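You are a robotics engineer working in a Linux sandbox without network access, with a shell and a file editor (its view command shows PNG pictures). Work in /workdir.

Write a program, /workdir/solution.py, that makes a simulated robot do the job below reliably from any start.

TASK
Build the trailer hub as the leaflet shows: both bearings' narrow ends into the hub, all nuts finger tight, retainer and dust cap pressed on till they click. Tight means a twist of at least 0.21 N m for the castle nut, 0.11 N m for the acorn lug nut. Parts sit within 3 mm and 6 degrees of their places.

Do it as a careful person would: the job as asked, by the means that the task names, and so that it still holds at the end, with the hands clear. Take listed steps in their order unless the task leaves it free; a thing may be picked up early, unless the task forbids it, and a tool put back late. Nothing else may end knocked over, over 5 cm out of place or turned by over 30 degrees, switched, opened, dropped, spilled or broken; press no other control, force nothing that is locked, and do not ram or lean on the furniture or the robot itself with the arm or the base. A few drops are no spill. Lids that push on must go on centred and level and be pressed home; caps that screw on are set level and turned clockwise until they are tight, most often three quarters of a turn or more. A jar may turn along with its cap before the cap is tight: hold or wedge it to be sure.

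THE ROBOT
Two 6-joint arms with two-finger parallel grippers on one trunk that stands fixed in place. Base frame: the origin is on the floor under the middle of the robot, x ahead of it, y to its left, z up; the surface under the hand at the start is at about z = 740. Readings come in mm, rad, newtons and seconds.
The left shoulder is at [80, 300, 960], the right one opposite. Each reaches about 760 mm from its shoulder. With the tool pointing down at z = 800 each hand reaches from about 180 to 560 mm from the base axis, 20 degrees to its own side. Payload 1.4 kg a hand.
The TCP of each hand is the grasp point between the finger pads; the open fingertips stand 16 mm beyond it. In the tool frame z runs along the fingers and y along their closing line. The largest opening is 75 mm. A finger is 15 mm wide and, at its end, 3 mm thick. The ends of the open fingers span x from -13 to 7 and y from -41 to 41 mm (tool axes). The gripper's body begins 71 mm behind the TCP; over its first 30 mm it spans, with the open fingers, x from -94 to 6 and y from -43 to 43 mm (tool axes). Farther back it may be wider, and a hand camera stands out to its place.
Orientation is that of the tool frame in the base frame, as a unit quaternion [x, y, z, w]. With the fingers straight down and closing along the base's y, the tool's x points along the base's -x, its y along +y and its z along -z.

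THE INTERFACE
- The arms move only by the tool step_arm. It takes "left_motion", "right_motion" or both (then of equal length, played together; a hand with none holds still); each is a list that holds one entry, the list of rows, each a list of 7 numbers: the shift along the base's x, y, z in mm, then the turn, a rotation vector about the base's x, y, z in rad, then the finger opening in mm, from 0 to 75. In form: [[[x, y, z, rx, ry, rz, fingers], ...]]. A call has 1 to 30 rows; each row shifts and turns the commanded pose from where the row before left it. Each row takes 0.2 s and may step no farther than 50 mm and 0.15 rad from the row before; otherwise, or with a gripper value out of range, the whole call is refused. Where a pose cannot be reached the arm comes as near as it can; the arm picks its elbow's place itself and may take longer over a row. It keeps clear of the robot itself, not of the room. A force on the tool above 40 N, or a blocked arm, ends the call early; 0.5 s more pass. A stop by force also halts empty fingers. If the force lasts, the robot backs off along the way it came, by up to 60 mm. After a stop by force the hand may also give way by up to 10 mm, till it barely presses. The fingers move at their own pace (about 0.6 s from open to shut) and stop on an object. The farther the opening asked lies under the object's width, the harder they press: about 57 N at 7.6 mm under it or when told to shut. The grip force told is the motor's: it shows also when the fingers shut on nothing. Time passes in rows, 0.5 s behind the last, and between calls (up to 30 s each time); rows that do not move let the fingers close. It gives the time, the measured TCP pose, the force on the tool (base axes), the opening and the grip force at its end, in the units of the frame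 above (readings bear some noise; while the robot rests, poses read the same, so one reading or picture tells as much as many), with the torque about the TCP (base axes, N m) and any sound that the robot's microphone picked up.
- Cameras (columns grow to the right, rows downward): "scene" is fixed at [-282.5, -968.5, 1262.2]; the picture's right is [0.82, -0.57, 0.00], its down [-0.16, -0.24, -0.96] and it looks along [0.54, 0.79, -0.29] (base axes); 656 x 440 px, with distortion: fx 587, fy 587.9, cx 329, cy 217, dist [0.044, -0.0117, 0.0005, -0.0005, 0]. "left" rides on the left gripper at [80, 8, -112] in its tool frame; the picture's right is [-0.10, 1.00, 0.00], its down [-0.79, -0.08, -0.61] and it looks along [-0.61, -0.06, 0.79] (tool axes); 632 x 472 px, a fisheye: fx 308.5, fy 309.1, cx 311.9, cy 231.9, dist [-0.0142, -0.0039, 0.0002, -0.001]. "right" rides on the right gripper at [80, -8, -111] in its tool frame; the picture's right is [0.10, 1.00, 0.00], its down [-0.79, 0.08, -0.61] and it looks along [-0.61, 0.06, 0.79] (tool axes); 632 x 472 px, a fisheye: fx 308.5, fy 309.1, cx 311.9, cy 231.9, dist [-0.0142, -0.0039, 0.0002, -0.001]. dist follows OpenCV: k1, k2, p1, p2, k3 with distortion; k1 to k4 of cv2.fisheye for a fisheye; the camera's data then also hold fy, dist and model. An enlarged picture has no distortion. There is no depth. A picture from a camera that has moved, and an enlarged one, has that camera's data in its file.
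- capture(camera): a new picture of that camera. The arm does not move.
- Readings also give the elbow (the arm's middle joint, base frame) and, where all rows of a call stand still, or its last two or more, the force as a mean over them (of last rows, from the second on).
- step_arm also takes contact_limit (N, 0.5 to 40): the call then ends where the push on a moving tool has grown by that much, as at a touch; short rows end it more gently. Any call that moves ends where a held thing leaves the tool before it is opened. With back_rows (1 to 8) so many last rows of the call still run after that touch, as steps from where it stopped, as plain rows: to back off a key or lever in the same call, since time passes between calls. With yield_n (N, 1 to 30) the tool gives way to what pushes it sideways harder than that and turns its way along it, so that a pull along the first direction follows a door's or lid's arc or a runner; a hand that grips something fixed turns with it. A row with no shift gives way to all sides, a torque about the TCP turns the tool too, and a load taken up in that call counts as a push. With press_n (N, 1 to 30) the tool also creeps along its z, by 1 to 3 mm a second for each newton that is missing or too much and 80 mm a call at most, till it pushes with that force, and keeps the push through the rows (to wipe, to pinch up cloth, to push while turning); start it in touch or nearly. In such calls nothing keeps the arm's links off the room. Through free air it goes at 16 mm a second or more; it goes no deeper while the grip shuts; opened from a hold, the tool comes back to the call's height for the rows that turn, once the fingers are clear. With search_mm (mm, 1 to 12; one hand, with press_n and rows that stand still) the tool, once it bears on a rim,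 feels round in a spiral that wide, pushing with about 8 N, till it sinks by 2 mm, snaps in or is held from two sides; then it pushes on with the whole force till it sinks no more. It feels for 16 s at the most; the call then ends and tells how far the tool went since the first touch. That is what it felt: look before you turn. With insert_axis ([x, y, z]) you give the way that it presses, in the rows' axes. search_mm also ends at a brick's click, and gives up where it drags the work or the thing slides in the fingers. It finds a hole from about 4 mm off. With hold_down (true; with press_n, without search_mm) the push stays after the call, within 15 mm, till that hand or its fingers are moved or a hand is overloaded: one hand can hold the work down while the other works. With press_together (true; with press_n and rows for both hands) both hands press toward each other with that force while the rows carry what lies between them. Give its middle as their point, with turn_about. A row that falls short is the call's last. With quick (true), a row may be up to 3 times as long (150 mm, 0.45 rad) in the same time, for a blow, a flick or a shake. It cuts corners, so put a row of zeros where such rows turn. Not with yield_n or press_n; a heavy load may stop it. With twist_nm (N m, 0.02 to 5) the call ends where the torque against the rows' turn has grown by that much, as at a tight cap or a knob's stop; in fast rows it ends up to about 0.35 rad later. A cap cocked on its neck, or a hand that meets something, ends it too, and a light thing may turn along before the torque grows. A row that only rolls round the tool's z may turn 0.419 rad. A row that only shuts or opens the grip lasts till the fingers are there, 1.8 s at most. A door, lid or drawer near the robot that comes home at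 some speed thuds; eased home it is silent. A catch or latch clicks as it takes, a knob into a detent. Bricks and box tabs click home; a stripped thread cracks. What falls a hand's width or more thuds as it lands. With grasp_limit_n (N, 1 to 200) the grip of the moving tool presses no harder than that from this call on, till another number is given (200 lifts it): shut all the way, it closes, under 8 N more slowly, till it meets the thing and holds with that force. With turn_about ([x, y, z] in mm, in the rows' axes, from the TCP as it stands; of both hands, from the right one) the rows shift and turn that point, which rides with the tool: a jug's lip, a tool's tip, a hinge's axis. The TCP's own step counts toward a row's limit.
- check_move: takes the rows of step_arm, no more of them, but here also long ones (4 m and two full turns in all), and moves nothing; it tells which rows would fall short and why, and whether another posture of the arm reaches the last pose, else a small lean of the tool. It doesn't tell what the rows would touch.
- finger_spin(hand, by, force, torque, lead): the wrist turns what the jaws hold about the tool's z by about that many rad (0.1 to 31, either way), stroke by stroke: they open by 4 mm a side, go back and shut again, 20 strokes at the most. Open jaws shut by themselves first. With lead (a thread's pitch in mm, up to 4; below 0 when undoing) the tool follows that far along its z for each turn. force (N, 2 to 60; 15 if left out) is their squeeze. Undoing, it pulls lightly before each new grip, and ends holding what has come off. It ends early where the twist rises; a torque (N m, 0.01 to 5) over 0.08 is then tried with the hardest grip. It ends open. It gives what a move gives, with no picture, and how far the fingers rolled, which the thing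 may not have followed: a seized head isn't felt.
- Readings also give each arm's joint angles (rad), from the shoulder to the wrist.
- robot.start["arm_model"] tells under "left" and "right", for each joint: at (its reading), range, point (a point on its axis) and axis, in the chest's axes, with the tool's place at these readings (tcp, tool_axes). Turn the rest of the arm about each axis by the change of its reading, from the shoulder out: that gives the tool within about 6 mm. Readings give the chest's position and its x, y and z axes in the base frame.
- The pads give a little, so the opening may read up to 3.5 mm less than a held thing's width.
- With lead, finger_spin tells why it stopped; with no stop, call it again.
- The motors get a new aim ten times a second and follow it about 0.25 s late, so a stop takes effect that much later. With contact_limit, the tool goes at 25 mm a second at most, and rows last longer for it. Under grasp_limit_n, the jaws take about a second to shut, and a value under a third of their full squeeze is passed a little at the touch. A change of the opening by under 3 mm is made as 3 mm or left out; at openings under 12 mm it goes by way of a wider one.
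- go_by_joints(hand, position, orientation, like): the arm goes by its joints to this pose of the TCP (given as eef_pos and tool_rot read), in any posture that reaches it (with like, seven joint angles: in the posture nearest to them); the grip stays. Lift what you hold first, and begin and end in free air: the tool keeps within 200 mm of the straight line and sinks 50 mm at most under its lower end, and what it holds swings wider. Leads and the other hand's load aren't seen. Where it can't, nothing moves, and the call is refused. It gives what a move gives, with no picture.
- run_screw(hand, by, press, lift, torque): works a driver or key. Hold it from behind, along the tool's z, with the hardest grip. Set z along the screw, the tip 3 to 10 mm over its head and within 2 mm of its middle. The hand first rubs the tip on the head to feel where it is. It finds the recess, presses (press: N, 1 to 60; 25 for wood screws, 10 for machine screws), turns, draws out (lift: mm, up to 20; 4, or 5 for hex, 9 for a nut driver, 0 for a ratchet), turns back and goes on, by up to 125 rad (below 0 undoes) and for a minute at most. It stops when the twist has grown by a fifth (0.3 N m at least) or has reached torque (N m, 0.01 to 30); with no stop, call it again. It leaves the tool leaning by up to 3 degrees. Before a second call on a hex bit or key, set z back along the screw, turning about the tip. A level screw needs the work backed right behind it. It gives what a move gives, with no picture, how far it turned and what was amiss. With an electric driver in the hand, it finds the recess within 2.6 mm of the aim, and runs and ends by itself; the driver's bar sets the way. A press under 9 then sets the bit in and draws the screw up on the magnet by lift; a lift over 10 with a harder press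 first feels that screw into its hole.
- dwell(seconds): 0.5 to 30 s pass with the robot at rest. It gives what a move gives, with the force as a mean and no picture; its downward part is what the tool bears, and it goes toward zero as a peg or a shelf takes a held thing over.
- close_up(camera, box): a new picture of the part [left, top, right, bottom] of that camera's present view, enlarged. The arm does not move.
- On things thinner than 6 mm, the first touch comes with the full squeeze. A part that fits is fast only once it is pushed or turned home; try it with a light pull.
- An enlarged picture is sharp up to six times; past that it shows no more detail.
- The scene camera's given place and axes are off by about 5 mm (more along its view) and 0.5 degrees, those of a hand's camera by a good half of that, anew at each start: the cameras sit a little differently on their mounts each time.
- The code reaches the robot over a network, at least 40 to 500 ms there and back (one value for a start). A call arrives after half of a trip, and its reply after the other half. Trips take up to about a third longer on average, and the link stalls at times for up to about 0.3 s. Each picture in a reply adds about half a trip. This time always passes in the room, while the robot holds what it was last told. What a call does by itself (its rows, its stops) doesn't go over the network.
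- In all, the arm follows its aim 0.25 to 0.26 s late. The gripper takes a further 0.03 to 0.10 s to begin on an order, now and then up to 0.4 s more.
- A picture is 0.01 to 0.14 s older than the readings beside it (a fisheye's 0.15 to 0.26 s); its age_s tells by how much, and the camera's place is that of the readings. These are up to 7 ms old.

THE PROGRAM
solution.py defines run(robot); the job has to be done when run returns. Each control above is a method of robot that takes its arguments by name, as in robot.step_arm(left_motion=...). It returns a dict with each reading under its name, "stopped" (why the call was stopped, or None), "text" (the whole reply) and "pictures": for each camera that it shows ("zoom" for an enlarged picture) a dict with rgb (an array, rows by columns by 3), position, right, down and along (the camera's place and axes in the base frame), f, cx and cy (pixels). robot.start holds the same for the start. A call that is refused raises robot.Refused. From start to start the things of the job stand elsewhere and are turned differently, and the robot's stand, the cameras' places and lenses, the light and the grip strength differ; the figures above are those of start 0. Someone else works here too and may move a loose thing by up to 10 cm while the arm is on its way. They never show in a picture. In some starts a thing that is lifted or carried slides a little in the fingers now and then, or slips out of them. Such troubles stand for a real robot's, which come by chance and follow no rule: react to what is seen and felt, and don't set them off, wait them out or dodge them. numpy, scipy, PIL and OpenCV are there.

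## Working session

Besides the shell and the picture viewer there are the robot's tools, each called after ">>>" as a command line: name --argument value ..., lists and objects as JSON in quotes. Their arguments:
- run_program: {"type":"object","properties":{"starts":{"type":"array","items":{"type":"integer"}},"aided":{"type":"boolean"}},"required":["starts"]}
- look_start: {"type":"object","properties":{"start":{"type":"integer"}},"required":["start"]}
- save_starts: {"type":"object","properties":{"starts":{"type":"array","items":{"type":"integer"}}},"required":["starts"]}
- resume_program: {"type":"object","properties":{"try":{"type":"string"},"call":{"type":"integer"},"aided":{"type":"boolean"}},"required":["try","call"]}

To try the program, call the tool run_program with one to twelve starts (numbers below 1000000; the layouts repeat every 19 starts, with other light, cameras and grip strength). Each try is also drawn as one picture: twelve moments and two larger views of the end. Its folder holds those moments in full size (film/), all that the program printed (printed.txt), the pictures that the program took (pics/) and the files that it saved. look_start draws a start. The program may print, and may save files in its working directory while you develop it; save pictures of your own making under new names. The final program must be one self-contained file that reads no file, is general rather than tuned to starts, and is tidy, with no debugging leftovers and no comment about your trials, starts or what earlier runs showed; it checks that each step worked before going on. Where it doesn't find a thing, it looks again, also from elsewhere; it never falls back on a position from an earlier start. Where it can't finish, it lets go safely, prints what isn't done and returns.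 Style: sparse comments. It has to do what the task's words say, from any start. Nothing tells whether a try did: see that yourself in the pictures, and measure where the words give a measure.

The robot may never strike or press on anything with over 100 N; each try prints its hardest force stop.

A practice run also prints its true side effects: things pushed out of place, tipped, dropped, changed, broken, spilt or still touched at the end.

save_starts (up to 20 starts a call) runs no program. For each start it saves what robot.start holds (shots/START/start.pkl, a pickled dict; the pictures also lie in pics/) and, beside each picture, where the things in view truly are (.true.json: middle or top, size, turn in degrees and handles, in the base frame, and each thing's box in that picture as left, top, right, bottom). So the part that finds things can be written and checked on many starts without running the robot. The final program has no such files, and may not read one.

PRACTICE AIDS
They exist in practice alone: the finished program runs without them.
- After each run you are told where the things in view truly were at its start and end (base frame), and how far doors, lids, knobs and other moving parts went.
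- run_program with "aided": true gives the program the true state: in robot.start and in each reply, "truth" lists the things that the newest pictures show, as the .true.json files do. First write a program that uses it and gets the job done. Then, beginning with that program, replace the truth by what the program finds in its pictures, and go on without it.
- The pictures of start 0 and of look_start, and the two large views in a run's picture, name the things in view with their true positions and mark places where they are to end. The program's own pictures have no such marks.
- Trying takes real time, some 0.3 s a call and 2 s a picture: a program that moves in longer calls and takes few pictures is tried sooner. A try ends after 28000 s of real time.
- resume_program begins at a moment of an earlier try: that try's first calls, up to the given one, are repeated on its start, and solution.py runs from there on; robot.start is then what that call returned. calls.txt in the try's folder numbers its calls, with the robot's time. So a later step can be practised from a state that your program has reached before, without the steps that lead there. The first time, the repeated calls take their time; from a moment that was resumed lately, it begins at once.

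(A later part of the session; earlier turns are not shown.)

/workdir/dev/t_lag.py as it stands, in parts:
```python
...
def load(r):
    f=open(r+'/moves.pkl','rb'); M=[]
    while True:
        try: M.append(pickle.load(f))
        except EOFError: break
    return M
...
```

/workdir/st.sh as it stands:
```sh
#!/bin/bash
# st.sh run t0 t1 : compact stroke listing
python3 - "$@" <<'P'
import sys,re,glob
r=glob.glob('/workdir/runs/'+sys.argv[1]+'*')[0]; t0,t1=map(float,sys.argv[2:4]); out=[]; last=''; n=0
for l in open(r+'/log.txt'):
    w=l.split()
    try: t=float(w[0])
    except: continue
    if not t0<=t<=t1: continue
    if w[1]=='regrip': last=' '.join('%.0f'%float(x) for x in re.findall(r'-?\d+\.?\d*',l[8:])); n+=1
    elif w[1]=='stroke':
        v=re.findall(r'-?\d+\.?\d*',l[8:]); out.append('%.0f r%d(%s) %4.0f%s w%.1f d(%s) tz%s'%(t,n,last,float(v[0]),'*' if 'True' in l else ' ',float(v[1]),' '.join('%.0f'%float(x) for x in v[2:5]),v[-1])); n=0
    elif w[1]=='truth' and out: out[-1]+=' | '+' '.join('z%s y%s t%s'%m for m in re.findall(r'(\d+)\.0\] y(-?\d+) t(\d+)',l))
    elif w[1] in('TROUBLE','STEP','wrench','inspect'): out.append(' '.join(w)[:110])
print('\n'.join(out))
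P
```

```bash
cd /workdir && grep -l "STEP 9" runs/04[89]*/log.txt; for r in 049_start27 049_start40; do grep -n "STEP" runs/$r/log.txt | tr '\n' ' '; echo; done; ./st.sh 049_start27 1000 1500 | head -60
```

```text
runs/049_start27/log.txt
runs/049_start32/log.txt
109: 226.1 STEP 0 grease seal 187: 302.5 STEP 1 inner bearing 239: 355.1 STEP 2 hub 264: 400.4 STEP 3 outer bearing 320: 478.7 STEP 4 washer 365: 529.3 STEP 5 castle nut 637: 948.4 STEP 6 retainer 686:1008.8 STEP 7 dust cap 739:1070.8 STEP 8 lug nut 985:1491.7 STEP 9 lug nut 
109: 209.1 STEP 0 grease seal 188: 289.8 STEP 1 inner bearing 239: 344.6 STEP 2 hub 276: 432.1 STEP 3 outer bearing 397: 647.0 STEP 4 washer 433: 695.0 STEP 5 castle nut 789:1234.3 STEP 6 retainer 845:1349.2 STEP 7 dust cap 
1008.8 inspect retainer height 139.61 seat 138.30 [ 0.37 0.3 139.43] tilt 1.67 0.70
1008.8 STEP 7 dust cap
1056.4 inspect dust cap height 130.45 seat 128.50 [ 0.93 -0.08 129.81] tilt 0.14 0.72
1070.8 inspect dust cap height 128.97 seat 128.50 [ 1.02 -0.16 128.23] tilt 0.20 0.74
1070.8 STEP 8 lug nut
1177.1 inspect lug nut height 116.11 seat 109.60 [ 0.49 -0.12 116.12] tilt 0.52 0.45
1177.1 wrench 20 29.10 90.00 190.00
1191 r2(1 2 -2 1)  171  w18.5 d(0 0 -0) tz0.01 | z881 y113 t0 z885 y-153 t0 z873 y31 t0
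1203 r1(-1 2 0 0)  180  w18.5 d(-1 4 -1) tz0.07 | z881 y113 t0 z885 y-153 t0 z872 y-149 t0
1215 r1(1 1 0 5)  180  w18.5 d(-2 3 -0) tz0.04 | z881 y113 t0 z885 y-153 t0 z872 y31 t0
1229 r2(4 2 0 1)  182  w18.5 d(-0 3 -1) tz0.01 | z881 y113 t0 z885 y-153 t0 z871 y-149 t0
1244 r2(1 3 2 -6)  185  w18.5 d(-0 2 -1) tz0.08 | z881 y113 t0 z885 y-153 t0 z870 y31 t0
1255 r1(0 0 1 -4)  180  w18.5 d(-3 3 -0) tz0.03 | z881 y113 t0 z885 y-153 t0 z870 y-149 t0
1262 r1(-1 3 2 1)   12* w18.5 d(-4 3 0) tz-0.03 | z881 y113 t0 z885 y-153 t0 z870 y-161 t0
1272 r2(2 2 1 -1)   37  w18.2 d(-1 1 -0) tz0.06 | z881 y113 t0 z885 y-153 t0 z870 y168 t0
1282 r2(3 1 1 -2)  134  w18.5 d(-0 0 0) tz0.01 | z881 y113 t0 z885 y-153 t0 z869 y35 t0
1296 r2(2 1 0 -1)  176  w18.5 d(0 3 0) tz0.09 | z881 y113 t0 z885 y-153 t0 z868 y-144 t0
1310 r2(-0 2 -1 -6)  182  w18.5 d(-1 4 0) tz0.06 | z881 y113 t0 z885 y-153 t0 z868 y35 t0
1316.2 TROUBLE lug nut 0 cannot find the lug nut ['fit', 'screw', 'regrip', 'see']
1328.4 inspect lug nut height 112.72 seat 109.60 [ -0.57 0.56 113.4 ] tilt 0.49 0.57
1331.3 inspect lug nut height 112.02 seat 109.60 [ 0.62 -0.25 111.68] tilt 0.62 0.60
1331.3 wrench 20 29.10 90.00 190.00
1342 r3(1 -0 -1 -0)  125  w18.5 d(-2 0 -0) tz0.02 | z881 y113 t0 z885 y-153 t0 z867 y-89 t0
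1353.9 TROUBLE lug nut 1 cannot get a grip on the lug nut ['fit', 'screw', 'regrip']
1358.6 inspect lug nut height 110.08 seat 109.60 [ 0.04 -1.24 110.2 ] tilt 3.34 0.53
1358.6 wrench 20 29.10 90.00 190.00
1369 r6(1 1 1 1)  178  w18.5 d(-2 5 -1) tz0.04 | z881 y113 t0 z885 y-153 t0 z867 y91 t0
1387 r3(-0 2 -0 -4)  176  w18.5 d(-0 1 -0) tz-0.01 | z881 y113 t0 z885 y-153 t0 z866 y-89 t0
1396 r1(-2 3 2 2)   76* w19.0 d(1 6 0) tz0.03 | z881 y113 t0 z885 y-153 t0 z866 y-158 t0
1406 r1(1 1 -1 6)   37  w20.2 d(-1 3 0) tz0.2 | z881 y113 t0 z885 y-153 t0 z866 y-159 t0
1416 r2(-1 0 -1 -2)   66  w0.0 d(15 9 4) tz0.02 | z881 y113 t0 z885 y-153 t0 z866 y-159 t0
1424 r1(1 3 0 1)  106  w0.0 d(16 -5 4) tz0.01 | z881 y113 t0 z885 y-153 t0 z866 y-159 t0
1432 r2(2 2 2 9)    0* w19.8 d(-3 0 -0) tz0.02 | z881 y113 t0 z885 y-153 t0 z866 y-159 t0
1441 r1(3 -0 1 10)   40  w19.5 d(2 1 0) tz0.03 | z881 y113 t0 z885 y-153 t0 z866 y-159 t0
1453 r2(-0 0 3 7)  163  w19.8 d(-2 0 0) tz0.01 | z881 y113 t0 z885 y-153 t0 z866 y-159 t0
1460 r1(0 3 -1 1)   26* w19.5 d(0 7 1) tz0.05 | z881 y113 t0 z885 y-153 t0 z866 y-159 t0
1472 r2(3 3 -0 -3)   35  w20.8 d(-2 3 -1) tz0.39 | z881 y113 t0 z885 y-153 t0 z866 y-160 t0
1478 r2(2 1 -0 -3)   -1* w19.0 d(-2 1 2) tz-0.14 | z881 y113 t0 z885 y-153 t0 z866 y-160 t0
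1484 r1(-0 0 -0 -1)    5* w18.2 d(-2 1 -0) tz0.08 | z881 y113 t0 z885 y-153 t0 z866 y-160 t0
1489 r1(-0 1 -1 1)    2* w18.5 d(-3 2 1) tz0.09 | z881 y113 t0 z885 y-153 t0 z866 y-160 t0
1491.7 inspect lug nut height 109.51 seat 109.60 [ -0.79 -2.85 110.9 ] tilt 3.13 0.53
1491.7 STEP 9 lug nut
```

```bash
cd /workdir && cp -r src /tmp/src_049 && ./st.sh 049_start27 530 950 | cut -c1-62 | head -24; grep -h "heard" runs/04[89]*/log.txt | grep -v push | sed 's/.*heard/heard/' | cut -c1-60 | sort | uniq -c | sort -rn | head; grep -h '   ! ' runs/04[89]*/log.txt | sed 's/.*   ! //' | sed 's/[0-9.]\+/N/g' | cut -c1-170 | sort | uniq -c | sort -rn | head -12
```

```text
573 r0()   90  w28.0 d(-2 -3 -1) tz0.04 | z888 y82 t0
576.5 inspect castle nut height 140.01 seat 135 [ 0.46 -0.94 1
576.5 wrench 10 43.60 80.00 190.00
596 r2(4 -1 1 1)  182  w28.2 d(-3 -5 -1) tz0.05 | z887 y-100 t
610 r1(2 0 1 2)  179  w28.2 d(-2 -5 -1) tz0.05 | z886 y81 t0
624 r1(2 1 2 1)  180  w28.2 d(-1 -6 -1) tz0.04 | z885 y-99 t0
638 r1(3 1 1 1)  180  w28.2 d(-1 -5 -1) tz0.03 | z884 y80 t0
655 r3(4 1 1 0)  180  w28.2 d(-1 -5 -1) tz0.05 | z884 y-100 t0
672 r2(3 1 1 -0)  181  w28.2 d(-1 -5 -0) tz0.07 | z883 y81 t0
686 r2(3 0 -0 -0)  150* w28.2 d(-1 -4 -1) tz-0.06 | z882 y-69 
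696 r1(2 -0 1 -1)   37  w27.8 d(-1 -3 2) tz0.03 | z882 y-103 t
706 r1(0 2 -0 -3)  174  w0.0 d(4 -23 -1) tz-0.01 | z882 y166 t
716 r2(2 -1 1 -1)    0* w28.0 d(-0 -0 2) tz0.05 | z882 y166 t0
726 r1(-1 2 0 -1)   32  w28.0 d(-1 1 -0) tz1.25 | z882 y138 t0
733 r2(1 2 1 -0)   17  w31.0 d(-2 1 2) tz0.37 | z882 y138 t0
740 r2(1 0 1 -0)    3* w34.5 d(-1 1 -0) tz-0.01 | z882 y138 t0
749 r1(-1 4 -2 3)   34  w0.0 d(12 13 1) tz0.02 | z882 y135 t0
759 r4(2 1 -2 0)    2* w28.5 d(-3 0 0) tz-0.05 | z882 y135 t0
768 r1(1 0 -1 1)   37  w0.0 d(17 12 3) tz0.0 | z882 y132 t0
777 r3(3 1 1 -0)   28  w32.5 d(-2 -3 2) tz0.28 | z882 y132 t0
784 r2(2 1 1 0)    4* w34.5 d(-2 1 0) tz0.15 | z882 y132 t0
792 r1(1 1 1 4)   29  w0.0 d(15 11 4) tz0.0 | z882 y131 t0
798 r2(2 2 1 1)    6* w35.2 d(-2 0 -0) tz0.08 | z882 y131 t0
808 r1(1 2 0 4)   36  w0.0 d(17 12 2) tz0.0 | z882 y128 t0
      8 heard: snap']
      1 heard: pop', 'stopped in row 23 (left hand): the held thing 
      1 heard: pop', 'stopped in row 15 (left hand): the held thing 
    187 ['stopped in row N (left hand): the held thing left the tool; the commanded pose is now the measured one']
    122 ['stopped in row N (left hand): the torque grew by the amount asked; the commanded pose is now the measured one']
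      8 ['heard: snap']
      4 ['left hand out of reach, approached as far as the arm can: row N (row N: joint N at its end (N is at the shoulder); short by N mm and N rad)']
      2 ['left hand out of reach, approached as far as the arm can: row N (row N: joint N, N at its end (N is at the shoulder); short by N mm and N rad)']
      2 ['heard: pop', 'stopped in row N (left hand): the held thing left the tool; the commanded pose is now the measured one']
      1 ['stopped in row N (right hand): the held thing left the tool; the commanded pose is now the measured one']
```

```bash
cd /workdir && grep -h -A1 'left the tool' runs/04[89]*/log.txt | grep -v '^--' | grep -v 'left the tool' | awk '{print $2,$3=="" ? "" : ($2=="TROUBLE"? $3" "$4" "$NF : ""), ($2=="stroke"? "w" int($6/5)*5:"")}' | sort | uniq -c | sort -rn | head; grep -c 'left the tool' runs/04[89]*/log.txt; grep -h -B3 -A3 'pop' runs/04[89]*/log.txt | cut -c1-200 | head -20
```

```text
    133 stroke  w0
     16 stroke  w25
     16 stroke  w10
     12 stroke  w30
      4 stroke  w15
      4 SAVED  
      2 stroke  w5
      1 stroke  w20
      1 hub  
      1 feel  
runs/048_start19/log.txt:2
runs/048_start21/log.txt:0
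runs/048_start24/log.txt:0
runs/048_start27/log.txt:0
runs/048_start29/log.txt:0
runs/048_start32/log.txt:0
runs/049_start27/log.txt:43
runs/049_start32/log.txt:51
runs/049_start38/log.txt:0
runs/049_start40/log.txt:33
runs/049_start42/log.txt:0
runs/049_start43/log.txt:58
runs/049_start48/log.txt:0
runs/049_start49/log.txt:7
2338.1      truth stle nut [450.0, 300.0, 881.0] y113 t0; retainer [450.0, 300.0, 885.0] y-153 t0;  lug nut [410.0, 258.0, 866.0] y151 t0;  lug nut [457.0, 356.0, 866.0] y-168 t0;
2342.4   see lug nut (array([-0.82, -1.93,  0.24]), 0.5) 0.61
2342.4   regrip [-2.35  2.97  1.52] 6.39
2346.8    ! ['heard: pop', 'stopped in row 15 (left hand): the held thing left the tool; the commanded pose is now the measured one']
2346.8   stroke 70.77 False w 0.00 drift [14.42  9.2   5.84] [-0.03, -0.02, -0.01]
2346.8      truth stle nut [450.0, 300.0, 881.0] y113 t0; retainer [450.0, 300.0, 885.0] y-153 t0;  lug nut [410.0, 258.0, 866.0] y151 t0;  lug nut [458.0, 356.0, 866.0] y-169 t0;
2349.4   see lug nut (array([-1.32, -1.37,  0.12]), 0.8) 0.68
--
2022.4      truth stle nut [450.0, 100.0, 881.0] y100 t0; retainer [450.0, 100.0, 885.0] y-70 t0;  lug nut [464.0, 155.0, 866.0] y159 t0;
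2025.9   see lug nut (array([ 0.14, -0.1 , -0.59]), 0.7) 0.68
2025.9   regrip [-1.05 -1.12  2.22] -3.55
2032.0    ! ['heard: pop', 'stopped in row 23 (left hand): the held thing left the tool; the commanded pose is now the measured one']
2032.0   stroke 132.88 False w 0.00 drift [  3.5  -16.13   5.8 ] [-0.02, 0.01, 0.02]
2032.0      truth stle nut [450.0, 100.0, 881.0] y100 t0; retainer [450.0, 100.0, 885.0] y-70 t0;  lug nut [464.0, 155.0, 866.0] y161 t0;
2035.5   see lug nut (array([-0.32, -0.21,  0.88]), 0.4) 0.73
```

```bash
cd /workdir && ls runs/049_start27 | grep -v state | tr '\n' ' '; python3 - <<'P'
import pickle,glob,sys
sys.path.insert(0,'dev')
for r,t0 in (('049_start27',2346),('049_start32',2032)):
    last=None
    for f in sorted(glob.glob('runs/%s/raw/*.pkl'%r))[-260:]:
        d=pickle.load(open(f,'rb'))
        if t0-30<d['t']<t0+30:
            c=[(t['centre'],t['tilt']) for t in d['truth'] or [] if 'cap' in t['name']]
            print(r,round(d['t']),c)
P
```

```text
calls.txt film film.png log.txt moves.pkl pics printed.txt raw solution.py tr 049_start27 2318 [([450.0, 300.0, 885.0], 0)]
049_start27 2328 [([450.0, 300.0, 885.0], 0)]
049_start27 2331 [([450.0, 300.0, 885.0], 0)]
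049_start27 2342 [([450.0, 300.0, 885.0], 0)]
049_start27 2349 [([450.0, 302.0, 888.0], 6)]
049_start27 2352 [([450.0, 300.0, 886.0], 0)]
049_start27 2354 [([450.0, 300.0, 886.0], 0)]
049_start27 2364 [([450.0, 300.0, 886.0], 0)]
049_start27 2366 [([450.0, 300.0, 886.0], 0)]
049_start32 2004 [([450.0, 99.0, 885.0], 0)]
049_start32 2014 [([450.0, 99.0, 885.0], 0)]
049_start32 2016 [([450.0, 99.0, 885.0], 0)]
049_start32 2026 [([450.0, 99.0, 885.0], 0)]
049_start32 2036 [([450.0, 99.0, 886.0], 0)]
049_start32 2047 [([450.0, 99.0, 886.0], 0)]
049_start32 2049 [([450.0, 99.0, 886.0], 0)]
049_start32 2061 [([450.0, 99.0, 886.0], 0)]
```

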